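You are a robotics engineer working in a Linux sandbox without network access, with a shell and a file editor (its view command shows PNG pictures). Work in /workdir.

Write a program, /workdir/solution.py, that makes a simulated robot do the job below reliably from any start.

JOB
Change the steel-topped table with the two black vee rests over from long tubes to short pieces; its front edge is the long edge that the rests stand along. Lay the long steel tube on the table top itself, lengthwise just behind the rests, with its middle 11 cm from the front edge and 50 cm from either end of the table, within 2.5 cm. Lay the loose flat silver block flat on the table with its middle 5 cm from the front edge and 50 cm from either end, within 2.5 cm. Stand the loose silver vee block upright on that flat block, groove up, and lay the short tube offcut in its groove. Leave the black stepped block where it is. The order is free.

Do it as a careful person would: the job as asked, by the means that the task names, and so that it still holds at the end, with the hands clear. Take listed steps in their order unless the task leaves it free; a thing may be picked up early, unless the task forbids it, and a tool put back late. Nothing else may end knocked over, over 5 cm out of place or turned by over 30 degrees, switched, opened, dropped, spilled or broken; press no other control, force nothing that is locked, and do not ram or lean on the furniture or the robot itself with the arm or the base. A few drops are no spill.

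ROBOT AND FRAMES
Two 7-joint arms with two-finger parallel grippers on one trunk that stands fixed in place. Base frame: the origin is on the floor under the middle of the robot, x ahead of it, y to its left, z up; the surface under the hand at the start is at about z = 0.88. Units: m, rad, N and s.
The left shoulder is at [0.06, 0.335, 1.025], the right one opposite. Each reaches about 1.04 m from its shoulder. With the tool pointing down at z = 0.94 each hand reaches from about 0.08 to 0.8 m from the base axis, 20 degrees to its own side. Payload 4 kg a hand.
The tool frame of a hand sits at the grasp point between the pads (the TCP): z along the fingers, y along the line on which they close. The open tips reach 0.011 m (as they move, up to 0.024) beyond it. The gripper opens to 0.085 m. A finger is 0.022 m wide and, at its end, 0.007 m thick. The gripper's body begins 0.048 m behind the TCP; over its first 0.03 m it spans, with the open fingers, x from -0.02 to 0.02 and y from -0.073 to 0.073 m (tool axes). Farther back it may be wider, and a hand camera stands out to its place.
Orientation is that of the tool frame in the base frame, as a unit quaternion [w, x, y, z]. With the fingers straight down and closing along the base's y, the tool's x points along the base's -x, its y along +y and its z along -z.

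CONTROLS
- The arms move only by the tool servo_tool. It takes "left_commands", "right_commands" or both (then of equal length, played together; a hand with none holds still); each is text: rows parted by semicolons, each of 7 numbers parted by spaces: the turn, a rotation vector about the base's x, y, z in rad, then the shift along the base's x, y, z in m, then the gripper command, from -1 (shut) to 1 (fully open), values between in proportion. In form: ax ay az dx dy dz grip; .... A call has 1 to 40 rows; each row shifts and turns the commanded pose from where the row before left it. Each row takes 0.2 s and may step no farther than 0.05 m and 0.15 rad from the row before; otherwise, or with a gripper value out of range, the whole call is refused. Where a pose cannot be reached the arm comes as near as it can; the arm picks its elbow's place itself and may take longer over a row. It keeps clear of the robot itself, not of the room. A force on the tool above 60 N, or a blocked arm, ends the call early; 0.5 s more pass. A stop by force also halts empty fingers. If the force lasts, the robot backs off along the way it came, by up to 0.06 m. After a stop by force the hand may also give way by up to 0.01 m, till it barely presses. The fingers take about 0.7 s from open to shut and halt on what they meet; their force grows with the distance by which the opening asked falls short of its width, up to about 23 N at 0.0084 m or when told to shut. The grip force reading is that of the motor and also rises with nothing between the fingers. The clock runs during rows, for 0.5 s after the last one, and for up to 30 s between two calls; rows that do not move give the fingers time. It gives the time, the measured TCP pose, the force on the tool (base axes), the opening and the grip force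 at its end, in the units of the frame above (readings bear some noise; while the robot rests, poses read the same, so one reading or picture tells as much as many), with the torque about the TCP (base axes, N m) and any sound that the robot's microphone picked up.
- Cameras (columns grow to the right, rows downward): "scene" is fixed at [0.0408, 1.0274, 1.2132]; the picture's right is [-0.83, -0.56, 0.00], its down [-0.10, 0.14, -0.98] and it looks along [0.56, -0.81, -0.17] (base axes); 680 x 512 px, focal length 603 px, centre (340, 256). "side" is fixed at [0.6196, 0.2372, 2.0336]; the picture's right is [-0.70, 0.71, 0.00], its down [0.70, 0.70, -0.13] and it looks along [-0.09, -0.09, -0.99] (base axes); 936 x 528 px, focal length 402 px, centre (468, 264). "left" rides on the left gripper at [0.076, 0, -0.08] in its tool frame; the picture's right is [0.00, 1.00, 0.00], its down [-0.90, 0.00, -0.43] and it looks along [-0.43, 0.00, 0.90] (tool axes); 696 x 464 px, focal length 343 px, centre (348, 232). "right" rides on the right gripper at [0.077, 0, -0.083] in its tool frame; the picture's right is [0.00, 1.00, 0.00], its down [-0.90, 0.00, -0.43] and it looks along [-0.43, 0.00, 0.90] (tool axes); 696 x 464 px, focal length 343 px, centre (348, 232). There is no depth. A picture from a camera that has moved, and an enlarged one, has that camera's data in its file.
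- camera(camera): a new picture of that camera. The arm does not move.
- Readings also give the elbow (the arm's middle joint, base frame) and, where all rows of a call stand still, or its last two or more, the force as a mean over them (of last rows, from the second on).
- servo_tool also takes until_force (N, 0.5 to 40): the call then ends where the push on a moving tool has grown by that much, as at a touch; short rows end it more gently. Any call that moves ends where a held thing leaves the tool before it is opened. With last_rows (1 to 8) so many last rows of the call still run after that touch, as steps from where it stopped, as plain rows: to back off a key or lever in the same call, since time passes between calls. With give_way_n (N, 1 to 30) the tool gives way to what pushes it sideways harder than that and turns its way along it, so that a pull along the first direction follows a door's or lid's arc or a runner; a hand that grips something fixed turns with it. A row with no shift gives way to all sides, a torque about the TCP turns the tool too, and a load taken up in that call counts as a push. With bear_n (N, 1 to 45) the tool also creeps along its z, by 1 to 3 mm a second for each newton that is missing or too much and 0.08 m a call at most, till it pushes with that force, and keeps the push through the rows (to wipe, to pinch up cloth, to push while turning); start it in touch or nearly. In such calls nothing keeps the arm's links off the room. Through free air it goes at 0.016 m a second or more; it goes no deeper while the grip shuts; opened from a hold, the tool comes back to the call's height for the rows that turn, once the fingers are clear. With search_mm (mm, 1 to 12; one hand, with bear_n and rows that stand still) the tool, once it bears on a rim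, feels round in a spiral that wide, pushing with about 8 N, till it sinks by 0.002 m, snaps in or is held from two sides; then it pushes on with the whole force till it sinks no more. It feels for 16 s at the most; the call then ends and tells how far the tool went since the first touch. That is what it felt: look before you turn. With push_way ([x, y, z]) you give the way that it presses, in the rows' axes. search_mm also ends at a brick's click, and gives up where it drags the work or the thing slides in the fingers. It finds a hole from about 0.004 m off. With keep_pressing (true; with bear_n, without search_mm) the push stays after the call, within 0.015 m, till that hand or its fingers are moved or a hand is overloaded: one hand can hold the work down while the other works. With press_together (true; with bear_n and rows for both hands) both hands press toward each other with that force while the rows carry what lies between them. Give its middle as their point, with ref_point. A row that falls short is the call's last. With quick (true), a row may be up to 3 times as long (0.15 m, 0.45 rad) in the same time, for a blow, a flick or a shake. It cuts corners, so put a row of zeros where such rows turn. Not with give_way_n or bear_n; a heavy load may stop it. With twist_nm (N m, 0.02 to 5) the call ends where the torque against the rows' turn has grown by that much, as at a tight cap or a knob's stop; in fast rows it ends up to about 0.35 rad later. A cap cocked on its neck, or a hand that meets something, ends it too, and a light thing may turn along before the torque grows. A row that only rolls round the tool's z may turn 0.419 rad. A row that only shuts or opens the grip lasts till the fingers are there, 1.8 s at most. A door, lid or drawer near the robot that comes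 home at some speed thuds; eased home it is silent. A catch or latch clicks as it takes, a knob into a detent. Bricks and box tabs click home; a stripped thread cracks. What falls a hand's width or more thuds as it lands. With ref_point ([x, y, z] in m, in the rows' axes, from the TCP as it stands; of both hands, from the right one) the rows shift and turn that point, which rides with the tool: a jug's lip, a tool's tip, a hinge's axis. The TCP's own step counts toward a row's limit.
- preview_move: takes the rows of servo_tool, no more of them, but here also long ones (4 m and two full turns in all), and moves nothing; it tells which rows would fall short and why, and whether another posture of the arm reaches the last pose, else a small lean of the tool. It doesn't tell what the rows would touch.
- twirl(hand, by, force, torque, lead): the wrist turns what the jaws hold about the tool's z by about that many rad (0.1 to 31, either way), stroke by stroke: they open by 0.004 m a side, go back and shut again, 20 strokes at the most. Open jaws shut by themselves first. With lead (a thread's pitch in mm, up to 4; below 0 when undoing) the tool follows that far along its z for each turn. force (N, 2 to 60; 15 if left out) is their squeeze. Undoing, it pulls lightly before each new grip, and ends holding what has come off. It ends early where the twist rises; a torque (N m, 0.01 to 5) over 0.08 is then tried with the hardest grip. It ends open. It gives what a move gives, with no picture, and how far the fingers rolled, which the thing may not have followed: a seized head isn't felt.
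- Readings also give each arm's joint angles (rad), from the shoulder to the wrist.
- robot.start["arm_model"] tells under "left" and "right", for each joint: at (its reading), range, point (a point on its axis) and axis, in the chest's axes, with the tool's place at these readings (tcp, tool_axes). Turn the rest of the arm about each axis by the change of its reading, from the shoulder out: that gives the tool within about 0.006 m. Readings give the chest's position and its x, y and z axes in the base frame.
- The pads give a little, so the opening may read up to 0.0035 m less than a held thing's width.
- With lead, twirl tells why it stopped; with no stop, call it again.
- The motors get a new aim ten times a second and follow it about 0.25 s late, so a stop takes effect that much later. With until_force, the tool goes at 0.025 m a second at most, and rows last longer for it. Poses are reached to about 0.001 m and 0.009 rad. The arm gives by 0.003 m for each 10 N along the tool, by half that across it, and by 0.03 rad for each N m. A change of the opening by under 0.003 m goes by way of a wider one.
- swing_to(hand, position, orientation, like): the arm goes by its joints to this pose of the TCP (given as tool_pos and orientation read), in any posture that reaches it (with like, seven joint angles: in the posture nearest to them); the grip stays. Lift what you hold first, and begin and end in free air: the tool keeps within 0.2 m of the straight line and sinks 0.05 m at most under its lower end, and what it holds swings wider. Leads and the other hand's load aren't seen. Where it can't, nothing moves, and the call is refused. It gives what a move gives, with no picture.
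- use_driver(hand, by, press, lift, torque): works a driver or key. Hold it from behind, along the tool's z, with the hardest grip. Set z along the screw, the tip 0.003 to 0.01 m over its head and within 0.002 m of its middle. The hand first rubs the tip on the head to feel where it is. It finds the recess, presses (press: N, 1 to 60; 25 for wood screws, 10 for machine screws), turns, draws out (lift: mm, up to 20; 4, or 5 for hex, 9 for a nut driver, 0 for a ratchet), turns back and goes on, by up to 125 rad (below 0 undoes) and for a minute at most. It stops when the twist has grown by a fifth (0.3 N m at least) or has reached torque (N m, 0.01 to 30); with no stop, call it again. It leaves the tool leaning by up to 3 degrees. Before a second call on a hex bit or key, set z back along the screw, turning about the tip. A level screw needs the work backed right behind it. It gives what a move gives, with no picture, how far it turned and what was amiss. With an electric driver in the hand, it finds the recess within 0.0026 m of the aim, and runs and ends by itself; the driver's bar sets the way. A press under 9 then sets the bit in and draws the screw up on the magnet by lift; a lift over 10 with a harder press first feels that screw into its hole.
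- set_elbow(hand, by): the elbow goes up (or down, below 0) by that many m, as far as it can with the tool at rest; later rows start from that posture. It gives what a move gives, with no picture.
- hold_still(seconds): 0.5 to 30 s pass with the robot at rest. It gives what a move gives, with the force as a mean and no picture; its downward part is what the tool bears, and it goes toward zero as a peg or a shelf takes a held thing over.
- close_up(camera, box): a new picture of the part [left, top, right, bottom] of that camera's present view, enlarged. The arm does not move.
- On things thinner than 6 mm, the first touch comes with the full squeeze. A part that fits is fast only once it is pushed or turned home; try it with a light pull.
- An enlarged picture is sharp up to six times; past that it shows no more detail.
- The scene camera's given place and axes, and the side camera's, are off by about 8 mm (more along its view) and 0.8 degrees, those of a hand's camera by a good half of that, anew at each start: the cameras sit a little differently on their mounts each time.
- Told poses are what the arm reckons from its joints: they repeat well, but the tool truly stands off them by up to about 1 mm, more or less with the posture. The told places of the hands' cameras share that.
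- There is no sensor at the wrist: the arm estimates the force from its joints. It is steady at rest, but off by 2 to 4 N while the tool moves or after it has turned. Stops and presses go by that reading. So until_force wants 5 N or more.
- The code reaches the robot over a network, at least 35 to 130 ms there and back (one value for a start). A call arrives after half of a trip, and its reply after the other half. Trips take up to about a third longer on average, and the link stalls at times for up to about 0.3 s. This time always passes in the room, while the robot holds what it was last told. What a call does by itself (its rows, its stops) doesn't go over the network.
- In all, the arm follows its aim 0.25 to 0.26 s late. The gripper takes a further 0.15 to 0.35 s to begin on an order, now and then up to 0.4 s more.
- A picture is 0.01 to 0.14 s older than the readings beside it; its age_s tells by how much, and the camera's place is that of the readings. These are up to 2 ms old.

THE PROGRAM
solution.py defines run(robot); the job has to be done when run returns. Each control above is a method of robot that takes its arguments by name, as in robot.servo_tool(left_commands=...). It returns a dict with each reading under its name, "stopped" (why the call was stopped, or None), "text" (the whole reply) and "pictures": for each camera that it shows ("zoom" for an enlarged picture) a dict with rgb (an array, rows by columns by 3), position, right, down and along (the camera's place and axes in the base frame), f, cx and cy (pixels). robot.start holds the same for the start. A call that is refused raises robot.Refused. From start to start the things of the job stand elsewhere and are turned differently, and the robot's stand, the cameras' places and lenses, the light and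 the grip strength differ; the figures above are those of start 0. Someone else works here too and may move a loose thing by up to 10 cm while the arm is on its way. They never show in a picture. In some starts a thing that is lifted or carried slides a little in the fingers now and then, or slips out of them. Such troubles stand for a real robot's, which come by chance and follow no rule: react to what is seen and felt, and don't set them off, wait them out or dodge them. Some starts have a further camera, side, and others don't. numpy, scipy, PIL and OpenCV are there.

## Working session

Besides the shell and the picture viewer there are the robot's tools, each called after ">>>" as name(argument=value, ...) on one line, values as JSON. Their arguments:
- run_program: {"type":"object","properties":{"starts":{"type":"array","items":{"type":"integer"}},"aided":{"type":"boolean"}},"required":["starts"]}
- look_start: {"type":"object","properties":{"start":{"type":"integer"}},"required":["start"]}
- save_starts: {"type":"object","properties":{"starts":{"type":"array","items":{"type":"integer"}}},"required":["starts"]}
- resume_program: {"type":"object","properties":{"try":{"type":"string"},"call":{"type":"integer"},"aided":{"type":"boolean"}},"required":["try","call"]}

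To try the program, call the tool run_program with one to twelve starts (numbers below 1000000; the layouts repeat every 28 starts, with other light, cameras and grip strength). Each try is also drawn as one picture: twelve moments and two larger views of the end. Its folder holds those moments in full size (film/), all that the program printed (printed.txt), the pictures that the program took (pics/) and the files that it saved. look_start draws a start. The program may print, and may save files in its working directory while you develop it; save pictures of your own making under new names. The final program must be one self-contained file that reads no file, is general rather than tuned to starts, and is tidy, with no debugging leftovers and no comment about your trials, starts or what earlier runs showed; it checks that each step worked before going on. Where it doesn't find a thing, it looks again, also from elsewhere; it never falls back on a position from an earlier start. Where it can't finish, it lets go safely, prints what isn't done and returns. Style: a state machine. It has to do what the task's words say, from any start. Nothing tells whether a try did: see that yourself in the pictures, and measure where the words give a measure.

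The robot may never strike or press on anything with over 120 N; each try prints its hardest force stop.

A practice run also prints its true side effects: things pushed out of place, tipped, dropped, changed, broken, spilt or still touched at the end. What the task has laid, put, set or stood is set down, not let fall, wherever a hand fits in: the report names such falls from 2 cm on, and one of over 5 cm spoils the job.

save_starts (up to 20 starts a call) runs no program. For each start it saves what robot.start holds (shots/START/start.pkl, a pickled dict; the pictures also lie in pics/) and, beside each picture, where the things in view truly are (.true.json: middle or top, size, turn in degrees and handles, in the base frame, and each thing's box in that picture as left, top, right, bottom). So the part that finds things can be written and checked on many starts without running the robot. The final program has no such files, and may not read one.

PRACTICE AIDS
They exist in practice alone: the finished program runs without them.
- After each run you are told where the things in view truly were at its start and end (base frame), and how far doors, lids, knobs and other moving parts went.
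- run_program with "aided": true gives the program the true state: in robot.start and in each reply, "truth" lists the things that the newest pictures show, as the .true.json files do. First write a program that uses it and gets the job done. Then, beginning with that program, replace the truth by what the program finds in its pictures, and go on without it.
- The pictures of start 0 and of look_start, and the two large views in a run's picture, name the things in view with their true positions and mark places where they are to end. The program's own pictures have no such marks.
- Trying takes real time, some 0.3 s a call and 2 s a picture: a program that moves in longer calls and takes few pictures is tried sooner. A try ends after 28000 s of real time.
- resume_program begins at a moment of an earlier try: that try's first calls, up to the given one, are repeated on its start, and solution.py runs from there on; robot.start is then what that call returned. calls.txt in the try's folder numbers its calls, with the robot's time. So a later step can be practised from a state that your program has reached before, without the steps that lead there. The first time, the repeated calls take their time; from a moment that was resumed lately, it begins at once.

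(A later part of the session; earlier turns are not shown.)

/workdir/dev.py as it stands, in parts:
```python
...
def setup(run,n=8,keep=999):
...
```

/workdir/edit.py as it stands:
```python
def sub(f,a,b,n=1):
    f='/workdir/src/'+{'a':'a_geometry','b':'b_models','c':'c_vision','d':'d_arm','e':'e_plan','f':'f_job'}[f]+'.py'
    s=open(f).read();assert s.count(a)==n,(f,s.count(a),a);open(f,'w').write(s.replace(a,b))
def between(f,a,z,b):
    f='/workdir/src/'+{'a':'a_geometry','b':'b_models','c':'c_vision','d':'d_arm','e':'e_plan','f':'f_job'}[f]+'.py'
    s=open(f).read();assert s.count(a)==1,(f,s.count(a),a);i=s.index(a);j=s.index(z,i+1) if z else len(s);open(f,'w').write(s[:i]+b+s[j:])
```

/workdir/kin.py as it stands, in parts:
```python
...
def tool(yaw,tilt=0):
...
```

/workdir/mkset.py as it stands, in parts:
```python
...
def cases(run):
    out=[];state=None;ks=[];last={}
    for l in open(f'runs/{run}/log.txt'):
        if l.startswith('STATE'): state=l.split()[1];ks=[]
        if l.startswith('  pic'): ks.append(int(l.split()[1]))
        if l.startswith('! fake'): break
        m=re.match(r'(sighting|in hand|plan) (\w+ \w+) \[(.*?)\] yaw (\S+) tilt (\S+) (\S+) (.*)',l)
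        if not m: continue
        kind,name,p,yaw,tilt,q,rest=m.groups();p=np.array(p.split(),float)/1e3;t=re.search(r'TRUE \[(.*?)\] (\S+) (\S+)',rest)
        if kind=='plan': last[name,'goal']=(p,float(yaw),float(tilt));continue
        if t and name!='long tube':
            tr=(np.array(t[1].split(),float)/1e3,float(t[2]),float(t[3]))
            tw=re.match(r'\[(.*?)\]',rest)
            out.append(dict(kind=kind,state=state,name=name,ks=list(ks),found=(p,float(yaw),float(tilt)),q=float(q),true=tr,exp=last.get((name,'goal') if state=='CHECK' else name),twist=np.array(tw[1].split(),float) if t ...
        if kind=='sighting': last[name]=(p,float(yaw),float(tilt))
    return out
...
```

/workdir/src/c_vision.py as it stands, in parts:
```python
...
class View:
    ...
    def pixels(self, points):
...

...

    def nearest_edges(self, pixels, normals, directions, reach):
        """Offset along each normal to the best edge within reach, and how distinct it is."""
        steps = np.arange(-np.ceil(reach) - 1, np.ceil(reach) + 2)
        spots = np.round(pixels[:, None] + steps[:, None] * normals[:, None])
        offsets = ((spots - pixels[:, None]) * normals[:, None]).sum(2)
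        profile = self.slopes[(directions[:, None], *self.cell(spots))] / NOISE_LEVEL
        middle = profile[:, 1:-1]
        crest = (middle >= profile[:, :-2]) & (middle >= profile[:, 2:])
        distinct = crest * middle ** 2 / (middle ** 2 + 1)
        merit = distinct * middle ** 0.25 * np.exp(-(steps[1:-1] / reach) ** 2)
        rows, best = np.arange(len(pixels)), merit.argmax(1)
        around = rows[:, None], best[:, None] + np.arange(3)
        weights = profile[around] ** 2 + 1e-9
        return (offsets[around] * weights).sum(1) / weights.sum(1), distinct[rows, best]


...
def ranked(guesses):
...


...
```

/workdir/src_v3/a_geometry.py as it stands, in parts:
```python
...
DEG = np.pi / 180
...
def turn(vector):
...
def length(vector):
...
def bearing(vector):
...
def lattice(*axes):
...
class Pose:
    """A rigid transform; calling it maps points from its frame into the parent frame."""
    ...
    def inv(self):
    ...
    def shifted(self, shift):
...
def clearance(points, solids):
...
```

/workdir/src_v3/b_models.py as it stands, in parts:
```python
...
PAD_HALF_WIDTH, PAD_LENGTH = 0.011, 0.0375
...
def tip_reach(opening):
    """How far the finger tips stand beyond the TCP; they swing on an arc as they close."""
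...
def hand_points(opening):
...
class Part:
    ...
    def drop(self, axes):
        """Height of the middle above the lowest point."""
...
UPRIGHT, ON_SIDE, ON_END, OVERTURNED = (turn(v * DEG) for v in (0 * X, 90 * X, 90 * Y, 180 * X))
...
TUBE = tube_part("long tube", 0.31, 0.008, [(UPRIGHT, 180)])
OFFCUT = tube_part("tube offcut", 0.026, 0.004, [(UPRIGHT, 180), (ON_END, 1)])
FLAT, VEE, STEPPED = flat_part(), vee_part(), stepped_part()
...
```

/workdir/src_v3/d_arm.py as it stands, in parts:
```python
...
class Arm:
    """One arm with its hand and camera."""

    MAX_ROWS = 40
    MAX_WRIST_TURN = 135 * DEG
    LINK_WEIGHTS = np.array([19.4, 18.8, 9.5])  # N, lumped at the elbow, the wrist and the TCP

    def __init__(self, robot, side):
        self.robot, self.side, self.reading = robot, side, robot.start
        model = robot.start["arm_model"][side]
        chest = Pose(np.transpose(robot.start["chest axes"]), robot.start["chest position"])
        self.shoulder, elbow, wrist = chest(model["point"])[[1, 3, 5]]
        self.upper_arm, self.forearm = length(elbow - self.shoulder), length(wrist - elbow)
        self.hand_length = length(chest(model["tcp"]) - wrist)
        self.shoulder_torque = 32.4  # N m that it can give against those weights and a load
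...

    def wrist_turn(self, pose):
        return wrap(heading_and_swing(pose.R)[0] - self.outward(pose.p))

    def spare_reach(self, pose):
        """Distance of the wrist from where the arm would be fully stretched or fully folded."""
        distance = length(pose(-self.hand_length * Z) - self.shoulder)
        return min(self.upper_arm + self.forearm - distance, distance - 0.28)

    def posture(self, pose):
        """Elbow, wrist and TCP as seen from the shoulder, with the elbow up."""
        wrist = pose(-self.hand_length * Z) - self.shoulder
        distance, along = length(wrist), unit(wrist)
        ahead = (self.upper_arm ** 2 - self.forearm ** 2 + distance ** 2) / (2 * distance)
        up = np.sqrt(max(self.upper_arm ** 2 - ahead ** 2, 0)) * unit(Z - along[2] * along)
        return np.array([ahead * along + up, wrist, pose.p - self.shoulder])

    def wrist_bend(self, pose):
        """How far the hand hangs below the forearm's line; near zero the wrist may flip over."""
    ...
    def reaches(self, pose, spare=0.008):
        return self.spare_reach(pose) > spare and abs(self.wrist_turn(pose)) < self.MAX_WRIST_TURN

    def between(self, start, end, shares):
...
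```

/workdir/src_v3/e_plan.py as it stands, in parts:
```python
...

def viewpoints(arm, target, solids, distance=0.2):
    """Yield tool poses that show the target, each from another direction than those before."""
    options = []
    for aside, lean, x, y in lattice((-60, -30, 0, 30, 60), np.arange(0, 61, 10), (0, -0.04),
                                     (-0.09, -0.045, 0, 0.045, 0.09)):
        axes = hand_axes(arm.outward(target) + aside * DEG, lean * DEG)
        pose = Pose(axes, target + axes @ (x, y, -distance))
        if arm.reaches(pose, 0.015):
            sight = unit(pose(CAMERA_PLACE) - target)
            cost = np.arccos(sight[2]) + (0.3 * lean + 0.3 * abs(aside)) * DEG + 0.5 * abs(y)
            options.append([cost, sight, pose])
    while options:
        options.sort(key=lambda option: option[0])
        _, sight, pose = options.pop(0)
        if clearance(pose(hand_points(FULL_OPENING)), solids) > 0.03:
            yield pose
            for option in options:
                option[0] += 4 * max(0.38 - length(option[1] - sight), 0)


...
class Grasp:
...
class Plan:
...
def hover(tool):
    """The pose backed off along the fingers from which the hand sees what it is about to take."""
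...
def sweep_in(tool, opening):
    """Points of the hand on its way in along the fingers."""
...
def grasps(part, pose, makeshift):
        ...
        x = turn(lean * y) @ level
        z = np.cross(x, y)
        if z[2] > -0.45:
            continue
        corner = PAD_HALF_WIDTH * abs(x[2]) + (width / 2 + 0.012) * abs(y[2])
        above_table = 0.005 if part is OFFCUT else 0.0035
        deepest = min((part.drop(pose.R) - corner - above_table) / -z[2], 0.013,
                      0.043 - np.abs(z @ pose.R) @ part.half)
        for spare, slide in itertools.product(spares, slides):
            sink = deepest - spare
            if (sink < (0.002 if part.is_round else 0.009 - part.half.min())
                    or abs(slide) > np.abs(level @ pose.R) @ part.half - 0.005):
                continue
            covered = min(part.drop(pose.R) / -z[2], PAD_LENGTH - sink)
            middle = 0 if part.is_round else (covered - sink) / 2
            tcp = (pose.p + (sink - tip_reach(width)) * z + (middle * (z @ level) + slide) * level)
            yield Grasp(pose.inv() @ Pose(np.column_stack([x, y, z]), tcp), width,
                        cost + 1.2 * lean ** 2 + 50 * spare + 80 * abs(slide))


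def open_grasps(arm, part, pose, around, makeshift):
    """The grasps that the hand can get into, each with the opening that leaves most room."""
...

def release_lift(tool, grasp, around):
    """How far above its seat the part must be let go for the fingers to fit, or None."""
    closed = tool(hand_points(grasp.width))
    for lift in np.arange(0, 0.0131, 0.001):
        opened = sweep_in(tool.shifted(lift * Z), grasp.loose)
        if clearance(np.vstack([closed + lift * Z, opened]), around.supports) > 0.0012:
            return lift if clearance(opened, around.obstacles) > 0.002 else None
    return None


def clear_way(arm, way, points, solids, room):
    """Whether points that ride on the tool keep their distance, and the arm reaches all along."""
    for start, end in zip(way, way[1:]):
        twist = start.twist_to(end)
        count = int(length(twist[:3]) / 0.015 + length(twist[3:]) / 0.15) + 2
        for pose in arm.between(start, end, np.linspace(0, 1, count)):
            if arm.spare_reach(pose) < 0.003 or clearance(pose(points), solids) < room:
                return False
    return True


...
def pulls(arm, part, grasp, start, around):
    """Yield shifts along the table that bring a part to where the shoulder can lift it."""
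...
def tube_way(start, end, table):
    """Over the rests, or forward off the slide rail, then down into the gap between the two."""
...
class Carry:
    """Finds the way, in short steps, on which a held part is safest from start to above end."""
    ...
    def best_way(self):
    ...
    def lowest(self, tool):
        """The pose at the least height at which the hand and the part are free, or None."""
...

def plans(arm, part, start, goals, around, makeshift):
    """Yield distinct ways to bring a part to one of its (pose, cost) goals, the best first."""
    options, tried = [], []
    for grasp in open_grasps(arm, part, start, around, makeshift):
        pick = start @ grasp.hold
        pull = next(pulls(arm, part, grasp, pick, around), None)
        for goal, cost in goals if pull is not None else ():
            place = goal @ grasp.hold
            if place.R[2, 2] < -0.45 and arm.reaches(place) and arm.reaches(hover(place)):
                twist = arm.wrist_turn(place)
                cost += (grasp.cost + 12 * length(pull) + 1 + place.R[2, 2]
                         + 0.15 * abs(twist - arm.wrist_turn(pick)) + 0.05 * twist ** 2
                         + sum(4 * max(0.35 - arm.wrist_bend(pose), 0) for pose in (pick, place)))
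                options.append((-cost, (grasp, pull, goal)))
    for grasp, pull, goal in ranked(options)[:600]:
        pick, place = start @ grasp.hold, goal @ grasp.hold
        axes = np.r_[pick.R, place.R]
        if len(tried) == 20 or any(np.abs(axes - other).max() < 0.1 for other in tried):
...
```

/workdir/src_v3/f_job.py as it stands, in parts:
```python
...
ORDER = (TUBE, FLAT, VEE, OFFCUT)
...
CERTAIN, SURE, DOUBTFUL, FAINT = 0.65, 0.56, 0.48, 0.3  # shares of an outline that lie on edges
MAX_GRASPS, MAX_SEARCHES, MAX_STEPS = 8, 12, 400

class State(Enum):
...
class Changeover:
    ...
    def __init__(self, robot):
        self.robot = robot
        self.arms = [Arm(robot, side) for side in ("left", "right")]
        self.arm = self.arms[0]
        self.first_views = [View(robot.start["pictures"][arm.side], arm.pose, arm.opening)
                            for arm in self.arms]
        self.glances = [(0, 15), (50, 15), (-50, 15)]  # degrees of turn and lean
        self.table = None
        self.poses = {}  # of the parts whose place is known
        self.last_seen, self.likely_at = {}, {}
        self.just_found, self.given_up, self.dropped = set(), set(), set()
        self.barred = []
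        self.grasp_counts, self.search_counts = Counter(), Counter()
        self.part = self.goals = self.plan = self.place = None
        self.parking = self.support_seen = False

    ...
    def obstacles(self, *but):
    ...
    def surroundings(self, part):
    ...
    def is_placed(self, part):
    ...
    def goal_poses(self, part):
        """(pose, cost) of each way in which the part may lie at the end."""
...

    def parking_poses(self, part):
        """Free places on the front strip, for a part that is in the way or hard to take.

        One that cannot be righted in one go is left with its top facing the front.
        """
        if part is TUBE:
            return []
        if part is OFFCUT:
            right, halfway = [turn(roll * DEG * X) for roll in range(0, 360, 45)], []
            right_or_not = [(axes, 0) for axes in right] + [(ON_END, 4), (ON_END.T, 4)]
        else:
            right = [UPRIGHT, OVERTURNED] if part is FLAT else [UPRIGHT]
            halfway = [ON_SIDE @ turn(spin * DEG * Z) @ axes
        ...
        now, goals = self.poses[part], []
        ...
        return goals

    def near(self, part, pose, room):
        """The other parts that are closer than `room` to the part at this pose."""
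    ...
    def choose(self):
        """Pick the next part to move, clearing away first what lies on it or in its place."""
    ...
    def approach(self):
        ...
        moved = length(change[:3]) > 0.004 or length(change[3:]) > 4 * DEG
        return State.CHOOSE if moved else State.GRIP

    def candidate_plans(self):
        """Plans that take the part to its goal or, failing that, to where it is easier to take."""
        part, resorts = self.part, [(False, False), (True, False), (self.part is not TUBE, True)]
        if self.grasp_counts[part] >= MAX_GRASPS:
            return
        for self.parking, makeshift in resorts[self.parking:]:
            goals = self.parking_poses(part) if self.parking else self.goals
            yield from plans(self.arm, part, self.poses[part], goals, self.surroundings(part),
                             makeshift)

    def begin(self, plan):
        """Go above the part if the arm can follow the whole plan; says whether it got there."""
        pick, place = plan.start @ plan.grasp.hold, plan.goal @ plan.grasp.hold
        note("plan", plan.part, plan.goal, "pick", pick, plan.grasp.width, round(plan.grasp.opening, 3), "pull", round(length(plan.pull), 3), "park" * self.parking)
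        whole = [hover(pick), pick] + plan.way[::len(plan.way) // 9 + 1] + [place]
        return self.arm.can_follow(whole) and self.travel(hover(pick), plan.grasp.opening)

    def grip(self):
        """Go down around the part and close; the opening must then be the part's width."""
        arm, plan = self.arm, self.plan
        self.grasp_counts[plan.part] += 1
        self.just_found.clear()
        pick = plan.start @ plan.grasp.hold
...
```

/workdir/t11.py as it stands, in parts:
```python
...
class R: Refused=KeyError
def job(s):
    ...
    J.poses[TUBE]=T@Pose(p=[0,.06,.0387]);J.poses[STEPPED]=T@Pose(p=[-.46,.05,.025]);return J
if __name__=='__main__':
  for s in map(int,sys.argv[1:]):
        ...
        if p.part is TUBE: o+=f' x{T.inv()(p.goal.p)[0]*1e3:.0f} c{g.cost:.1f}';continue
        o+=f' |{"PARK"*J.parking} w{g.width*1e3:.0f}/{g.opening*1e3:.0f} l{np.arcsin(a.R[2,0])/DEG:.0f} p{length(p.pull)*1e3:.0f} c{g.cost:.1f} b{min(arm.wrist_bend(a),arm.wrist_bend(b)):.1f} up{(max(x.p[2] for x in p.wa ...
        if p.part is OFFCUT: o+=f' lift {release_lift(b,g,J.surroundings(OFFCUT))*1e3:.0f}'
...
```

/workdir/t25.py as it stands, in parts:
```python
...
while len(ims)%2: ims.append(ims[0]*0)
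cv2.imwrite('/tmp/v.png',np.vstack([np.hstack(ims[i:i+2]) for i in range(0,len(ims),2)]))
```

```bash
cd /workdir && export OMP_NUM_THREADS=1 && python - <<'E'
from edit import *
sub('d','''        return self.spare_reach(pose) > spare and abs(self.wrist_turn(pose)) < self.MAX_WRIST_TURN
''','''        return (self.spare_reach(pose) > spare and self.wrist(pose)[0] > self.TRUNK_FRONT
                and abs(self.wrist_turn(pose)) < self.MAX_WRIST_TURN)
''')
sub('d','''    MAX_WRIST_TURN = 135 * DEG
''','''    MAX_WRIST_TURN = 135 * DEG
    TRUNK_FRONT = 0.04
''')
sub('d','''    def wrist_turn(self, pose):''','''    def wrist(self, pose):
        return pose(-self.hand_length * Z)

    def wrist_turn(self, pose):''')
sub('d','length(pose(-self.hand_length * Z) - self.shoulder)','length(self.wrist(pose) - self.shoulder)')
sub('d','wrist = pose(-self.hand_length * Z) - self.shoulder','wrist = self.wrist(pose) - self.shoulder')
between('f','    def parking_poses','    def near','''    def parking_poses(self, part, orientations):
        """(pose, cost) of free places on the front strip that differ from the part's own."""
        now, goals = self.poses[part], []
        for (x, y), axes in itertools.product(PARKING_PLACES, orientations):
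            pose = self.table @ Pose(axes, (x, y, part.drop(axes)))
            differs = length(pose.p - now.p) > 0.05 or np.abs(pose.R - now.R).max() > 0.3
            if differs and (x or part is FLAT) and not self.near(part, pose, 0.008):
                goals.append((pose, 5 * length(pose.p - now.p) + 3 * abs(x) - 20 * y))
        return goals

''')
between('f','    def candidate_plans','    def begin','''    def candidate_plans(self):
        """Yield plans that take the part to its goal or, failing that, a step nearer to it."""
        part = self.part
        if self.grasp_counts[part] >= MAX_GRASPS:
            return

        def plans_to(goals, makeshift=False, start=self.poses[part]):
            return plans(self.arm, part, start, goals, self.surroundings(part), makeshift)

        if not self.parking:
            yield from plans_to(self.goals)
        if part is TUBE:
            yield from plans_to(self.goals, makeshift=True)
            return
        self.parking = True
        righted, halfway = (self.parking_poses(part, axes) for axes in parking_orientations(part))
        for makeshift in (False, True):
            yield from plans_to(righted, makeshift)
            yield from (plan for plan in plans_to(halfway, makeshift)
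                        if any(plans_to(righted, start=plan.goal)))

''')
sub('f','''MAX_GRASPS, MAX''','''PARKING_PLACES = lattice((0, 0.11, -0.11, 0.29, -0.29, 0.37), (0.029, 0.042))
MAX_GRASPS, MAX''')
sub('e','''def plans(arm''','''def parking_orientations(part):
    """Those with the right side up, and those a quarter turn from that, in the table's axes."""
    spins = [turn(angle * DEG * Z) for angle in range(0, 360, 45)]
    if part.is_round:
        right = [turn(angle * DEG * X) for angle in range(0, 360, 45)]
        halfway = [end @ axes for end in (ON_END, ON_END.T) for axes in right]
    else:
        right = [UPRIGHT, OVERTURNED] if part is FLAT else [UPRIGHT]
        halfway = [turn(facing * DEG * Z) @ ON_SIDE @ spin @ axes
                   for facing in (-90, 0, 90) for spin in spins[::2] for axes in right]
    return [spin @ axes for spin in spins for axes in right], halfway


def plans(arm''')
sub('e','''            if place.R[2, 2] < -0.45 and arm.reaches(place) and arm.reaches(hover(place)):
''','''            if (place.R[2, 2] < -0.45 and arm.reaches(place) and arm.reaches(hover(place))
                    and clearance(place(hand_points(grasp.loose)), around.obstacles) > 0.002):
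''')
sub('f','''        return State.CHOOSE if moved else State.GRIP''','''        self.replanning = moved and not self.replanning
        return State.APPROACH if self.replanning else State.GRIP''')
sub('f','self.parking = self.support_seen = False','self.parking = self.replanning = self.support_seen = False')
E
cat > t28.py <<'E'
# planner on fallen poses
from t11 import *
def trial(seed,verbose=False):
    rng=np.random.default_rng(seed);s=int(rng.integers(28));J=job(s);T=J.table;part=[FLAT,VEE,FLAT,VEE,OFFCUT][seed%5]
    for p in ORDER[:ORDER.index(part)]: J.poses[p]=min(J.goal_poses(p),key=lambda g:g[1])[0]
    while True:
        k=int(rng.integers(len(part.stances)));yaw=rng.choice([0,90,180,270])+rng.normal(0,20);axes=turn(yaw*DEG*Z)@part.stances[k][0]
        u=rng.uniform(-.34,.02) if part is FLAT else rng.uniform(.05,.45);v=rng.uniform(.012,.08)
        pose=T@Pose(axes,(u,v,part.drop(axes)))
        if clearance(pose(part.points),J.obstacles(part))>0: break
    J.poses[part]=pose;o=f'{seed} L{s} {part.name} st{k} ({u*1e3:.0f},{v*1e3:.0f}) y{yaw:.0f}:';t=time.time();n=0
    for n in range(1,7):
        J.choose();p=next(J.candidate_plans(),None)
        if p is None: o+=' NONE';n=0;break
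        g=p.grasp;a=p.start@g.hold;b=p.goal@g.hold;q=T.inv()@p.goal;J.poses[p.part]=p.goal
        o+=f' |w{g.width*1e3:.0f} l{np.arcsin(a.R[2,0])/DEG:.0f}>{np.arcsin(b.R[2,0])/DEG:.0f} c{g.cost:.1f} b{min(arm.wrist_bend(a),arm.wrist_bend(b)):.1f} u{q.p[0]*1e3:.0f} z{q.R[2,2]:.0f}'
        if J.is_placed(part): break
    print(n,o,f'{time.time()-t:.0f}s',flush=True);return J
if __name__=='__main__':
    for seed in eval(sys.argv[1]): trial(seed)
E
(timeout 560 python t28.py "range(0,60)" >/tmp/a & timeout 560 python t28.py "range(60,120)" >/tmp/b; wait); cat /tmp/a /tmp/b | cut -c1 | sort | uniq -c; cat /tmp/a /tmp/b | grep -v "^[12]" | cut -c1-230 | head -40
```

```text
      1 0
0 0 L23 flat block st2 (-339,70) y168: NONE 66sTraceback (most recent call last):
  File "/workdir/t28.py", line 20, in <module>
    for seed in eval(sys.argv[1]): trial(seed)
                                   ~~~~~^^^^^^
  File "/workdir/t28.py", line 16, in trial
    o+=f' |w{g.width*1e3:.0f} l{np.arcsin(a.R[2,0])/DEG:.0f}>{np.arcsin(b.R[2,0])/DEG:.0f} c{g.cost:.1f} b{min(arm.wrist_bend(a),arm.wrist_bend(b)):.1f} u{q.p[0]*1e3:.0f} z{q.R[2,2]:.0f}'
                                                                                                               ^^^
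NameError: name 'arm' is not defined. Did you mean: 'Arm'?
Traceback (most recent call last):
  File "/workdir/t28.py", line 20, in <module>
    for seed in eval(sys.argv[1]): trial(seed)
                                   ~~~~~^^^^^^
  File "/workdir/t28.py", line 16, in trial
    o+=f' |w{g.width*1e3:.0f} l{np.arcsin(a.R[2,0])/DEG:.0f}>{np.arcsin(b.R[2,0])/DEG:.0f} c{g.cost:.1f} b{min(arm.wrist_bend(a),arm.wrist_bend(b)):.1f} u{q.p[0]*1e3:.0f} z{q.R[2,2]:.0f}'
                                                                                                               ^^^
NameError: name 'arm' is not defined. Did you mean: 'Arm'?
```

```bash
cd /workdir && export OMP_NUM_THREADS=1 && python - <<'E'
from edit import *
between('e','def plans(arm','        lift = release_lift(place','''def plans(arm, part, start, goals, around, makeshift):
    """Yield distinct ways to bring a part to one of its (pose, cost) goals, the best first."""
    def strain(tool):
        return 4 * max(0.35 - arm.wrist_bend(tool), 0)

    options, tried = [], []
    for grasp in open_grasps(arm, part, start, around, makeshift):
        pick = start @ grasp.hold
        pull = next(pulls(arm, part, grasp, pick, around), None)
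        if pull is None:
            continue
        pick_cost, pick_turn = grasp.cost + 12 * length(pull) + strain(pick), arm.wrist_turn(pick)
        for goal, cost in goals:
            place = goal @ grasp.hold
            if place.R[2, 2] < -0.45:
                place_turn = arm.wrist_turn(place)
                cost += (pick_cost + strain(place) + place.R[2, 2]
                         + 0.15 * abs(place_turn - pick_turn) + 0.05 * place_turn ** 2)
                options.append((-cost, (grasp, pull, goal)))
    for grasp, pull, goal in ranked(options):
        pick, place = start @ grasp.hold, goal @ grasp.hold
        axes = np.r_[pick.R, place.R]
        if (len(tried) == 20 or any(np.abs(axes - other).max() < 0.1 for other in tried)
                or not (arm.reaches(place) and arm.reaches(hover(place)))
                or clearance(place(hand_points(grasp.loose)), around.obstacles) < 0):
            continue
''')
E
sed -i 's/J=job(s);T=J.table;part/J=job(s);arm=J.arm;T=J.table;part/' t28.py
(timeout 560 python t28.py "range(0,60)" >/tmp/a & timeout 560 python t28.py "range(60,120)" >/tmp/b; wait); cat /tmp/a /tmp/b | cut -c1 | sort | uniq -c; cat /tmp/a /tmp/b | grep -v "^[1]" | sed 's/ block//' | cut -c1-230 | head -50
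```

```text
      9 0
     14 1
      7 2
0 0 L23 flat st2 (-339,70) y168: NONE 93s
2 1 L13 vee st2 (429,33) y277: |w50 l38>-52 c1.4 b-0.0 u110 z1 |w50 l0>0 c0.5 b0.8 u0 z1 12s
0 5 L18 flat st2 (-324,15) y79: NONE 113s
2 6 L12 vee st1 (397,68) y73: |w45 l30>30 c1.9 b0.2 u290 z0 |w55 l-30>60 c2.4 b-0.3 u0 z1 23s
0 7 L26 flat st2 (-44,66) y91: NONE 86s
2 8 L20 vee st2 (98,38) y-30: |w50 l38>-53 c1.4 b0.1 u110 z1 |w50 l0>0 c0.5 b0.8 u0 z1 9s
0 10 L21 flat st2 (-286,47) y74: NONE 117s
2 11 L3 vee st2 (365,58) y262: |w50 l38>-53 c1.4 b-0.1 u110 z1 |w50 l0>0 c0.5 b0.9 u0 z1 11s
2 13 L25 vee st2 (433,57) y291: |w50 l38>-52 c1.6 b0.3 u110 z1 |w50 l0>0 c0.5 b0.9 u0 z1 10s
0 62 L12 flat st2 (-332,27) y66: NONE 108s
0 63 L12 vee st3 (444,76) y273: NONE 7s
0 65 L4 flat st1 (-336,33) y182: NONE 98s
2 66 L26 vee st3 (300,44) y80: |w50 l37>-53 c1.4 b-0.1 u290 z0 |w50 l-38>53 c1.3 b-0.2 u0 z1 21s
0 67 L21 flat st1 (-336,68) y-13: NONE 113s
2 68 L13 vee st3 (260,54) y181: |w50 l-30>60 c3.7 b0.7 u290 z0 |w50 l-30>60 c1.4 b-0.2 u0 z1 26s
0 70 L18 flat st2 (-339,65) y189: NONE 73s
```

```bash
cd /workdir && export OMP_NUM_THREADS=1 && python - <<'E'
s=open('t28.py').read()
s=s.replace("    for n in range(1,7):","    if verbose: return J,part\n    for n in range(1,7):");open('t28.py','w').write(s)
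E
cat > t29.py <<'E'
from t28 import *
for seed in map(int,sys.argv[1:]):
    J,part=trial(seed,True);arm=J.arm;T=J.table;J.choose();J.parking=True;around=J.surroundings(part);st=J.poses[part]
    d=lambda a:f'l{np.arcsin(a.R[2,0])/DEG:.0f}y{bearing((T.inv()@a).R[:,0])/DEG:.0f}'
    print('==',seed)
    for m in (0,1):
        print(m,*sorted({f'w{g.width*1e3:.0f}{d(st@g.hold)}'+'!'*(next(pulls(arm,part,g,st@g.hold,around),None) is None) for g in open_grasps(arm,part,st,around,m)}))
    bw=Carry.best_way
    def f(c):
        w=bw(c);print(f'{d(c.start)}>{d(c.end)}@{T.inv()(c.end.p)[0]*1e3:.0f}:{int(bool(w))}{int(bool(c.lowest(c.start)))}{int(bool(c.lowest(c.end)))}',end=' ');return w
    Carry.best_way=f
    for o in parking_orientations(part): next(plans(arm,part,st,J.parking_poses(part,o),around,False),None);print()
    Carry.best_way=bw
E
python t29.py 0 7 65 10
```

```text
== 0
0 w50l30y168 w50l37y168 w50l45y168 w50l52y168 w50l60y168
1 w50l30y168 w50l45y168 w50l60y168

l30y168>l30y180@-289:111 
== 7
0 w25l-15y-179 w25l-15y1 w25l-22y1 w25l-30y1 w25l-38y1 w25l-8y-179 w25l-8y1 w25l0y-179 w25l0y1 w25l15y-179 w25l15y1 w25l22y-179 w25l30y-179 w25l38y-179 w25l8y-179 w25l8y1 w50l-8y91 w50l0y91 w50l15y91 w50l22y91 w50l30y91 w50l38y91 w50l45y91 w50l52y91 w50l60y91 w50l8y91
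1 w25l-15y-179 w25l-15y1 w25l-30y1 w25l-45y1 w25l0y-179 w25l0y1 w25l15y-179 w25l15y1 w25l30y-179 w25l45y-179 w50l0y91 w50l15y91 w50l30y91 w50l45y91 w50l60y91

l0y91>l-0y90@0:111 
== 65
0 w25l23y-178 w25l30y-178 w25l38y-178 w25l45y-178 w25l53y-178 w25l60y-178 w75l-30y-88 w75l-38y-88 w75l-45y-88 w75l-53y-88 w75l-60y-88 w75l30y92 w75l38y92 w75l45y92 w75l53y92 w75l60y92
1 w25l30y-178 w25l45y-178 w25l60y-178 w75l-30y-88 w75l-45y-88 w75l-60y-88 w75l30y92 w75l45y92 w75l60y92

l30y-178>l30y180@-106:111 
== 10
0 w25l15y164 w25l22y164 w25l30y164 w25l37y164 w25l45y164 w25l52y164 w50l-30y-106 w50l-38y-106 w50l-45y-106 w50l-52y-106 w50l-60y-106 w50l30y74 w50l38y74 w50l45y74 w50l52y74 w50l60y74
1 w25l15y164 w25l30y164 w25l45y164 w25l60y164 w50l-30y-106 w50l-45y-106 w50l-60y-106 w50l30y74 w50l45y74 w50l60y74

l30y74>l30y180@-289:111 
```

```bash
cd /workdir && export OMP_NUM_THREADS=1 && python - <<'E'
from edit import *
between('e','def plans(arm',None,'''def pairings(arm, part, start, goals, around, makeshift):
    """Yield (merit, (grasp, pull, goal)) wherever the arm can both take the part and place it."""
    usable = open_grasps(arm, part, start, around, makeshift)
    for _, alike in itertools.groupby(usable, lambda grasp: grasp.hold.R.round(3).tolist()):
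        takes = [(grasp, pull) for grasp in alike
                 for pull in itertools.islice(pulls(arm, part, grasp, start @ grasp.hold, around), 1)]
        for goal, cost in goals if takes else ():
            pick, place = (pose @ takes[0][0].hold for pose in (start, goal))
            if place.R[2, 2] < -0.45 and arm.reaches(place) and arm.reaches(hover(place)):
                twist = arm.wrist_turn(place)
                cost += (place.R[2, 2] + 0.15 * abs(twist - arm.wrist_turn(pick)) + 0.05 * twist ** 2
                         + sum(4 * max(0.35 - arm.wrist_bend(pose), 0) for pose in (pick, place)))
                for grasp, pull in takes:
                    yield -cost - grasp.cost - 12 * length(pull), (grasp, pull, goal)


def plans(arm, part, start, goals, around, makeshift):
    """Yield distinct ways to bring a part to one of its (pose, cost) goals, the best first."""
    tried = []
    for grasp, pull, goal in ranked(pairings(arm, part, start, goals, around, makeshift)):
        pick, place = start @ grasp.hold, goal @ grasp.hold
        likeness = np.r_[pick.R, place.R, [3 * place.p]]
        if len(tried) == 24 or any(np.abs(likeness - other).max() < 0.1 for other in tried):
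            continue
        lift = release_lift(place, grasp, around, MAX_RELEASE_LIFT if part is OFFCUT else 0)
        if lift is None:
            continue
        ends = pick.shifted(pull), place.shifted(lift * Z)
        if part is TUBE:
            way = tube_way(*ends, around.table)
            if not clear_way(arm, way, hand_points(grasp.width), around.solids, 0):
                continue
        else:
            way = Carry(arm, part, grasp, *ends, around).best_way()
        tried.append(likeness)
        if way:
            yield Plan(part, start, goal, grasp, pull, way)
''')
between('e','def release_lift','def clear_way','''def release_lift(tool, grasp, around, limit=MAX_RELEASE_LIFT):
    """How far above its seat the part must be let go for the fingers to fit, or None."""
    for lift in np.arange(0, limit + 0.0001, 0.001):
        raised = tool.shifted(lift * Z)
        closed = raised(hand_points(grasp.width))
        if clearance(closed, around.supports) > 0.0012:
            if clearance(closed, around.obstacles) < 0:
                return None
            opened = sweep_in(raised, grasp.loose)
            if clearance(opened, around.supports) > 0.0012:
                return lift if clearance(opened, around.obstacles) > 0.002 else None
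    return None


''')
sub('e','''def viewpoints(''','''MAX_RELEASE_LIFT = 0.013


def viewpoints(''')
between('e','        for spare, slide in itertools.product(spares','            yield Grasp(','''        extent = np.abs(level @ pose.R) @ part.half - 0.005
        for spare, slide in itertools.product(spares, slides):
            sink = deepest - spare
            covered = min(part.drop(pose.R) / -z[2], PAD_LENGTH - sink)
            offset = slide + (0 if part.is_round else (covered - sink) / 2) * (z @ level)
            if (sink < (0.002 if part.is_round else 0.009 - part.half.min())
                    or min(abs(slide), abs(offset)) > extent):
                continue
            tcp = pose.p + (sink - tip_reach(width)) * z + offset * level
''')
sub('f','any(plans_to(righted, start=plan.goal))','any(plans_to(righted, True, plan.goal))')
E
(timeout 560 python t28.py "range(0,60)" >/tmp/a & timeout 560 python t28.py "range(60,120)" >/tmp/b; wait); cat /tmp/a /tmp/b | cut -c1 | sort | uniq -c; cat /tmp/a /tmp/b | grep -v "^[1]" | grep -v "^2.*vee"| sed 's/ block//' | cut -c1-230 | head -50
```

```text
      1 0
     30 1
     15 2
      1 3
     19 6
6 0 L23 flat st2 (-339,70) y168: |w50 l30>30 c0.8 b0.7 u-290 z-0 |w50 l22>22 c0.6 b0.7 u-110 z-0 |w50 l0>0 c0.5 b1.0 u-110 z-0 |w50 l0>0 c0.5 b0.9 u0 z-0 |w50 l23>23 c0.6 b0.6 u0 z-0 |w50 l0>0 c0.5 b0.9 u0 z-0 38s
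6 5 L18 flat st2 (-324,15) y79: |w25 l22>23 c1.6 b0.7 u-110 z-0 |w50 l0>0 c0.5 b0.9 u0 z-0 |w50 l23>23 c0.6 b0.6 u0 z-0 |w50 l0>0 c0.5 b0.9 u0 z-0 |w50 l23>23 c0.6 b0.6 u0 z-0 |w50 l0>0 c0.5 b0.9 u0 z-0 47s
6 7 L26 flat st2 (-44,66) y91: |w50 l0>-0 c0.5 b0.9 u0 z-0 |w50 l8>8 c0.5 b0.9 u0 z-0 |w50 l0>0 c0.5 b0.9 u0 z-0 |w50 l8>8 c0.5 b0.9 u0 z-0 |w50 l0>0 c0.5 b0.9 u0 z-0 |w50 l8>8 c0.5 b0.9 u0 z-0 31s
6 10 L21 flat st2 (-286,47) y74: |w50 l30>30 c0.8 b0.7 u-290 z-0 |w50 l22>22 c0.6 b0.9 u-290 z-0 |w50 l23>23 c0.6 b0.9 u-290 z-0 |w50 l22>22 c0.6 b0.9 u-290 z-0 |w50 l23>23 c0.6 b0.9 u-290 z-0 |w50 l22>22 c0.6 b0.9 u-290 z-0 32s
6 15 L26 flat st2 (-324,51) y151: |w50 l23>22 c0.6 b0.9 u-290 z-0 |w50 l22>22 c0.6 b0.9 u-290 z-0 |w50 l23>23 c0.6 b0.9 u-290 z-0 |w50 l22>22 c0.6 b0.9 u-290 z-0 |w50 l23>23 c0.6 b0.9 u-290 z-0 |w50 l22>22 c0.6 b0.9 u-290 z-0 29s
6 17 L20 flat st1 (-123,18) y-1: |w75 l0>0 c1.4 b0.9 u0 z0 |w75 l0>0 c1.4 b0.9 u0 z-0 |w75 l-0>-0 c1.4 b0.9 u0 z0 |w75 l0>0 c1.4 b0.9 u0 z-0 |w75 l-0>-0 c1.4 b0.9 u0 z0 |w75 l0>0 c1.4 b0.9 u0 z-0 34s
6 22 L21 flat st1 (-105,43) y154: |w75 l0>-0 c1.4 b1.0 u-110 z-0 |w75 l-0>-0 c1.4 b0.9 u0 z-0 |w75 l-0>0 c1.4 b0.9 u0 z0 |w75 l0>-0 c1.4 b0.9 u0 z-0 |w75 l-0>0 c1.4 b0.9 u0 z0 |w75 l0>-0 c1.4 b0.9 u0 z-0 33s
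6 30 L2 flat st1 (-301,39) y-19: |w25 l15>15 c1.5 b0.8 u-110 z0 |w75 l0>0 c1.4 b0.9 u0 z0 |w75 l0>0 c1.4 b0.9 u0 z0 |w75 l0>0 c1.4 b0.9 u0 z0 |w75 l0>0 c1.4 b0.9 u0 z0 |w75 l0>0 c1.4 b0.9 u0 z0 37s
6 32 L24 flat st1 (-142,40) y81: |w25 l0>0 c1.9 b1.0 u-110 z0 |w75 l0>0 c1.4 b0.9 u0 z0 |w75 l0>0 c1.4 b0.9 u0 z0 |w75 l0>0 c1.4 b0.9 u0 z0 |w75 l0>0 c1.4 b0.9 u0 z0 |w75 l0>0 c1.4 b0.9 u0 z0 34s
6 35 L2 flat st1 (1,19) y293: |w75 l0>0 c1.4 b0.9 u0 z0 |w75 l0>0 c1.4 b0.9 u0 z0 |w75 l0>0 c1.4 b0.9 u0 z0 |w75 l0>0 c1.4 b0.9 u0 z0 |w75 l0>0 c1.4 b0.9 u0 z0 |w75 l0>0 c1.4 b0.9 u0 z0 33s
6 62 L12 flat st2 (-332,27) y66: |w25 l22>23 c1.6 b0.9 u-290 z-0 |w50 l23>23 c0.6 b0.9 u-290 z-0 |w50 l22>22 c0.6 b0.9 u-290 z-0 |w50 l23>23 c0.6 b0.9 u-290 z-0 |w50 l22>22 c0.6 b0.9 u-290 z-0 |w50 l23>23 c0.6 b0.9 u-290 z-0 28s
0 63 L12 vee st3 (444,76) y273: NONE 5s
6 65 L4 flat st1 (-336,33) y182: |w25 l30>30 c1.8 b0.6 u-110 z-0 |w75 l-0>-0 c1.4 b0.9 u0 z-0 |w75 l-0>-0 c1.4 b0.9 u0 z-0 |w75 l-0>-0 c1.4 b0.9 u0 z-0 |w75 l-0>-0 c1.4 b0.9 u0 z-0 |w75 l-0>-0 c1.4 b0.9 u0 z-0 32s
6 67 L21 flat st1 (-336,68) y-13: |w25 l30>30 c1.8 b0.7 u-290 z0 |w75 l15>15 c1.5 b0.8 u-110 z0 |w75 l0>0 c1.4 b0.9 u0 z0 |w75 l0>0 c1.4 b0.9 u0 z-0 |w75 l-0>-0 c1.4 b0.9 u0 z0 |w75 l0>0 c1.4 b0.9 u0 z-0 33s
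6 70 L18 flat st2 (-339,65) y189: |w50 l38>38 c1.0 b0.6 u-290 z-0 |w50 l22>22 c0.6 b0.7 u-110 z-0 |w50 l-0>-0 c0.5 b1.0 u-110 z0 |w50 l0>0 c0.5 b0.9 u0 z0 |w50 l22>22 c0.6 b0.6 u0 z0 |w50 l0>0 c0.5 b0.9 u0 z0 40s
6 75 L18 flat st2 (-44,14) y-16: |w50 l-0>0 c0.5 b0.9 u0 z0 |w50 l22>22 c0.6 b0.6 u0 z0 |w50 l0>0 c0.5 b0.9 u0 z0 |w50 l22>22 c0.6 b0.6 u0 z0 |w50 l0>0 c0.5 b0.9 u0 z0 |w50 l22>22 c0.6 b0.6 u0 z0 58s
6 77 L1 flat st1 (-307,37) y83: |w25 l38>38 c2.0 b0.5 u-290 z-0 |w25 l15>15 c1.7 b0.8 u-110 z-0 |w75 l-0>-0 c1.4 b0.9 u0 z-0 |w75 l-0>-0 c1.4 b0.9 u0 z-0 |w75 l-0>-0 c1.4 b0.9 u0 z-0 |w75 l-0>-0 c1.4 b0.9 u0 z-0 40s
6 80 L25 flat st2 (-126,52) y-12: |w50 l0>0 c0.5 b1.0 u-110 z0 |w50 l0>0 c0.5 b0.9 u0 z0 |w50 l8>8 c0.5 b0.8 u0 z0 |w50 l0>-0 c0.5 b0.9 u0 z-0 |w50 l8>8 c0.5 b0.8 u0 z0 |w50 l0>0 c0.5 b0.9 u0 z0 32s
6 82 L20 flat st2 (13,40) y202: |w50 l0>0 c0.5 b0.9 u0 z0 |w50 l0>0 c0.5 b0.9 u0 z0 |w50 l8>8 c0.5 b0.8 u0 z0 |w50 l0>-0 c0.5 b0.9 u0 z-0 |w50 l8>8 c0.5 b0.8 u0 z0 |w50 l0>0 c0.5 b0.9 u0 z0 34s
3 83 L20 vee st1 (434,65) y70: |w45 l30>30 c2.7 b0.2 u290 z0 |w55 l30>-60 c1.2 b0.0 u-110 z1 |w55 l0>0 c0.9 b0.9 u0 z1 24s
6 85 L19 flat st1 (-101,24) y189: |w75 l0>-0 c1.4 b0.9 u0 z-0 |w75 l-0>0 c1.4 b0.9 u0 z0 |w75 l0>-0 c1.4 b0.9 u0 z-0 |w75 l-0>0 c1.4 b0.9 u0 z0 |w75 l0>-0 c1.4 b0.9 u0 z-0 |w75 l-0>0 c1.4 b0.9 u0 z0 34s
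```

```bash
cd /workdir && export OMP_NUM_THREADS=1 && python - <<'E'
from edit import *
sub('f','''            yield from plans_to(righted, makeshift)
''','''            yield from plans_to(righted, makeshift)
        for makeshift in (False, True):
''')
E
(timeout 1500 python t28.py "range(0,90)" >/tmp/a28 2>&1 &) ; cat > t30.py <<'E'
from mkset import *
def face(v,pose,s=2500):
    x,y=np.meshgrid(np.arange(-.035,.035,1/s),np.arange(.0225,-.0225,-1/s));p=v.pixels((v.pose.inv()@pose)(np.dstack([x,y,0*x+.0125]))).astype(np.float32)
    return cv2.remap(np.log(v.rgb.mean(2).astype(np.float32)+5),p[...,0],p[...,1],cv2.INTER_LINEAR)
ims=[]
for run in sys.argv[1:]:
    cs=[c for c in cases(run) if c['name']=='flat block' and c['kind']=='sighting' and c['state'] in('REVIEW','APPROACH','CHECK','SEARCH') and c['found'][2]<3][:5]
    V,T,TR=setup(run,keep=max(max(c['ks']) for c in cs)+1)
    for c in cs:
        print(c['state'],c['ks'],(c['found'][0]*1e3).round(),c['found'][1],c['true'][1:])
        for k in c['ks'][:2]:
            f=face(V[k],T@Pose(turn(c['found'][1]*DEG*Z),c['found'][0]));f=cv2.GaussianBlur(f,(0,0),2.5)-cv2.GaussianBlur(f,(0,0),20)
            im=np.clip(128+f*2500,0,255).astype(np.uint8);cv2.putText(im,str(k),(2,14),0,.5,255);ims.append(np.pad(im,3))
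while len(ims)%7: ims.append(ims[0]*0)
cv2.imwrite('/tmp/v.png',np.vstack([np.hstack(ims[i:i+7]) for i in range(0,len(ims),7)]))
E
python t30.py 017_start44 017_start48
```

```text
REVIEW [12, 13] [-390.   85.   12.] 48.7 (49.0, 0.0)
APPROACH [14] [-390.   85.   12.] 48.9 (49.0, 0.0)
SEARCH [16, 17, 18, 19, 20] [-50.  16.  12.] 169.2 (169.0, 180.0)
APPROACH [21] [-50.  17.  12.] 169.2 (169.0, 180.0)
CHECK [24] [-1. 41. 12.] -179.9 (-180.0, 180.0)
REVIEW [12, 13] [-391.   40.   12.] 121.8 (122.0, 0.0)
APPROACH [14] [-391.   40.   12.] 122.2 (122.0, 0.0)
SEARCH [16, 17, 18, 19, 20] [-186.   64.   52.] 99.7 (100.0, 0.0)
APPROACH [21] [-187.   64.   52.] 99.9 (100.0, 0.0)
CHECK [24] [-0. 42. 12.] 90.0 (90.0, 0.0)
```

View /tmp/v.png

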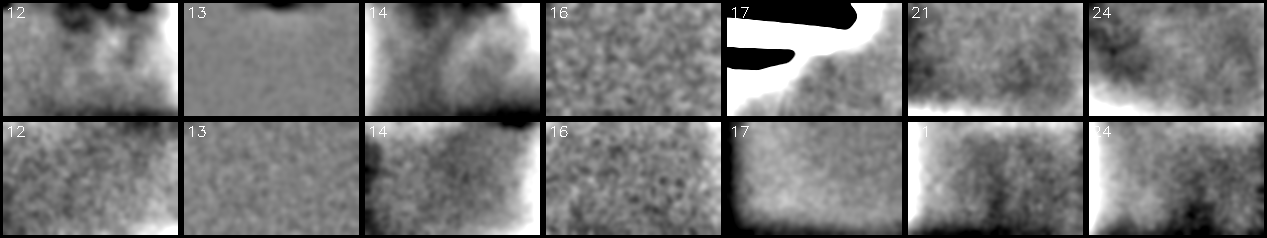

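```bash
cd /workdir && export OMP_NUM_THREADS=1 && timeout 570 python t28.py "range(90,150)" >/tmp/b; cat /tmp/a28 /tmp/b | cut -c1 | sort | uniq -c; cat /tmp/a28 /tmp/b | grep -v "^[1]" | grep -v "^2.*vee"| sed 's/ block//' | cut -c1-170 | head -32
```

```text
      1 0
     51 1
     62 2
      6 3
2 0 L23 flat st2 (-339,70) y168: |w50 l30>-60 c1.8 b0.6 u0 z-1 |w50 l0>0 c0.5 b0.9 u0 z-1 4s
2 5 L18 flat st2 (-324,15) y79: |w50 l-60>30 c2.7 b0.5 u-110 z-1 |w75 l0>0 c1.4 b0.9 u0 z-1 4s
2 7 L26 flat st2 (-44,66) y91: |w50 l30>-60 c1.7 b0.5 u0 z-1 |w50 l7>7 c0.5 b0.8 u0 z-1 5s
2 10 L21 flat st2 (-286,47) y74: |w50 l-45>45 c2.2 b0.4 u-110 z-1 |w75 l0>0 c1.4 b0.9 u0 z-1 5s
2 15 L26 flat st2 (-324,51) y151: |w50 l30>-60 c1.7 b0.5 u0 z-1 |w50 l7>7 c0.5 b0.8 u0 z-1 3s
2 17 L20 flat st1 (-123,18) y-1: |w75 l30>-60 c2.9 b0.6 u0 z1 |w50 l0>0 c0.5 b0.9 u0 z1 6s
2 22 L21 flat st1 (-105,43) y154: |w75 l-30>60 c2.9 b0.5 u0 z-1 |w50 l-0>-0 c0.5 b0.9 u0 z-1 7s
3 30 L2 flat st1 (-301,39) y-19: |w25 l15>15 c1.5 b0.8 u-110 z0 |w75 l30>-60 c2.9 b0.5 u0 z1 |w50 l0>0 c0.5 b0.9 u0 z1 18s
2 32 L24 flat st1 (-142,40) y81: |w75 l30>-60 c4.2 b0.5 u0 z1 |w50 l0>0 c0.5 b0.9 u0 z1 5s
2 35 L2 flat st1 (1,19) y293: |w75 l-45>45 c3.3 b0.4 u0 z1 |w50 l0>0 c0.5 b0.9 u0 z1 5s
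2 37 L4 flat st2 (-87,34) y154: |w50 l30>-60 c1.7 b0.4 u0 z-1 |w50 l7>7 c0.5 b0.8 u0 z-1 5s
2 40 L15 flat st2 (-319,59) y-15: |w50 l30>-60 c1.9 b0.5 u0 z1 |w50 l7>7 c0.5 b0.8 u0 z1 5s
2 42 L2 flat st2 (-89,18) y195: |w50 l-30>60 c1.7 b0.5 u0 z-1 |w50 l7>7 c0.5 b0.8 u0 z-1 5s
2 45 L25 flat st1 (-48,47) y183: |w75 l30>-60 c2.9 b0.4 u0 z-1 |w50 l-0>-0 c0.5 b0.9 u0 z-1 5s
2 47 L2 flat st2 (-31,47) y75: |w50 l30>-60 c1.7 b0.5 u0 z-1 |w50 l7>7 c0.5 b0.8 u0 z-1 5s
2 50 L21 flat st2 (10,28) y193: |w50 l-45>45 c2.2 b0.4 u0 z1 |w50 l0>0 c0.6 b0.9 u0 z1 5s
2 52 L27 flat st1 (-338,49) y89: |w75 l30>-60 c2.9 b0.6 u0 z1 |w50 l0>0 c0.5 b0.9 u0 z1 6s
2 55 L26 flat st2 (-257,46) y174: |w50 l30>-60 c1.7 b0.5 u0 z-1 |w50 l7>7 c0.5 b0.8 u0 z-1 5s
2 57 L1 flat st1 (-79,32) y156: |w75 l30>-60 c2.9 b0.6 u0 z1 |w50 l0>0 c0.5 b0.9 u0 z1 5s
3 62 L12 flat st2 (-332,27) y66: |w25 l22>23 c1.6 b0.9 u-290 z-0 |w50 l-45>45 c2.2 b0.4 u-110 z-1 |w75 l0>0 c1.4 b0.9 u0 z-1 9s
2 90 L18 flat st2 (-31,40) y215: |w50 l-30>60 c1.7 b0.6 u0 z1 |w50 l0>0 c0.5 b0.9 u0 z1 6s
2 95 L12 flat st2 (-60,66) y107: |w50 l30>-60 c1.7 b0.4 u0 z-1 |w50 l7>7 c0.5 b0.8 u0 z-1 5s
3 96 L23 vee st2 (435,74) y-17: |w45 l30>30 c3.2 b0.2 u290 z0 |w50 l30>-60 c1.1 b0.0 u-110 z1 |w50 l0>0 c0.5 b0.9 u0 z1 27s
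2 97 L3 flat st2 (12,24) y-9: |w50 l-30>60 c1.7 b0.5 u0 z1 |w50 l7>7 c0.5 b0.8 u0 z1 5s
3 100 L21 flat st2 (-325,78) y16: |w25 l30>30 c1.8 b0.8 u-290 z-0 |w50 l30>-60 c1.7 b0.5 u0 z1 |w50 l7>7 c0.5 b0.8 u0 z1 11s
0 102 L12 flat st0 (-321,63) y152: NONE 1s
3 107 L2 flat st1 (-75,45) y269: |w25 l0>0 c1.5 b0.9 u0 z0 |w75 l-30>60 c2.9 b0.5 u0 z1 |w50 l0>0 c0.5 b0.9 u0 z1 10s
2 110 L16 flat st1 (-87,19) y10: |w75 l30>-60 c2.9 b0.4 u0 z1 |w50 l0>0 c0.5 b0.9 u0 z1 5s
2 115 L17 flat st2 (-44,12) y-15: |w50 l30>-60 c1.7 b0.4 u0 z1 |w50 l0>0 c0.5 b0.9 u0 z1 4s
2 117 L3 flat st1 (-36,57) y171: |w75 l30>-60 c2.9 b0.5 u0 z-1 |w50 l-0>-0 c0.5 b0.9 u0 z-1 5s
2 120 L9 flat st2 (-105,51) y1: |w50 l-30>60 c1.9 b0.6 u0 z1 |w50 l0>0 c0.5 b0.9 u0 z1 5s
2 122 L24 flat st1 (-111,55) y4: |w75 l30>-60 c2.9 b0.5 u0 z1 |w50 l0>0 c0.5 b0.9 u0 z1 5s
```

```bash
cd /workdir && export OMP_NUM_THREADS=1 && pkill -f t28.py; cat > t31.py <<'E'
# planner on parts dropped straight down from natural carry ways
from t11 import *
rng=np.random.default_rng(0)
for s in eval(sys.argv[1]):
    J=job(s);T=J.table;o=f'{s}'
    for _ in range(7):
        if J.choose() is State.INSPECT: break
        p=next(J.candidate_plans());part=p.part;saved=dict(J.poses)
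        if part in eval(sys.argv[2]):
            o+=' |'
            for w in p.way[1:-2:2]:
                q=T.inv()@w@p.grasp.hold.inv();yaw=bearing(q.R[:,0])+rng.normal(0,.05);u,v=q.p[:2]+rng.normal(0,.003,2)
                on=abs(abs(u)-.2)<.018 and part is not OFFCUT
                J.poses=dict(saved);J.poses[part]=pose=T@Pose(turn(yaw*Z),(u,v,part.half[2]+.04*on))
                if clearance(pose(part.points),J.obstacles(part))<-.0005: o+='.';continue
                J.choose();r=next(J.candidate_plans(),None)
                o+=f'[NONE {u*1e3:.0f},{v*1e3:.0f},y{yaw/DEG:.0f}]' if r is None else 'p' if J.parking else '1'
        J.poses=saved;J.poses[part]=p.goal
    print(o,flush=True)
E
(timeout 570 python t31.py "range(0,28,2)" "(FLAT,VEE)" >/tmp/a & timeout 570 python t31.py "range(1,28,2)" "(FLAT,VEE)" >/tmp/b; wait); cat /tmp/a /tmp/b
```

```text
0 |...1..1 |1...1..p
2 |...1..1 |11..1...
4 |[NONE -331,59,y-128]..1..11 |1..1....
6 |1..1..11 |11...1....
8 |...1.11 |111..1....
10 |[NONE -320,49,y-111]..1..1 |111.1....
12 |...1..1 |111..1.1p.
14 |11.1.... |1....1.1p
16 |[NONE -338,60,y47]..1..11 |11...1...
18 |...1... |111....11.
20 |...1... |1....1.1p
22 |1..1... |1111.1...
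24 |11.1... |1......p
26 |p..1..1 |111.1....
1 |...1... |....1..1..
3 |...1... |111.1...
5 |1..1.11 |1.111...1.
7 |...1... |111.11.1..
9 |1..1... |1....1p1.
11 |1..1..1 |111...1...
13 |p..1... |1....1...
15 |11.1.... |11.1.1.11.
17 |...1... |1..1.1....
19 |[NONE -325,51,y-115]..1..1 |p.......
21 |...1... |1..1....
23 |11.1... |111.1...
25 |1..1... |1..1.1.11.
27 |1..1... |111..1.11.
```

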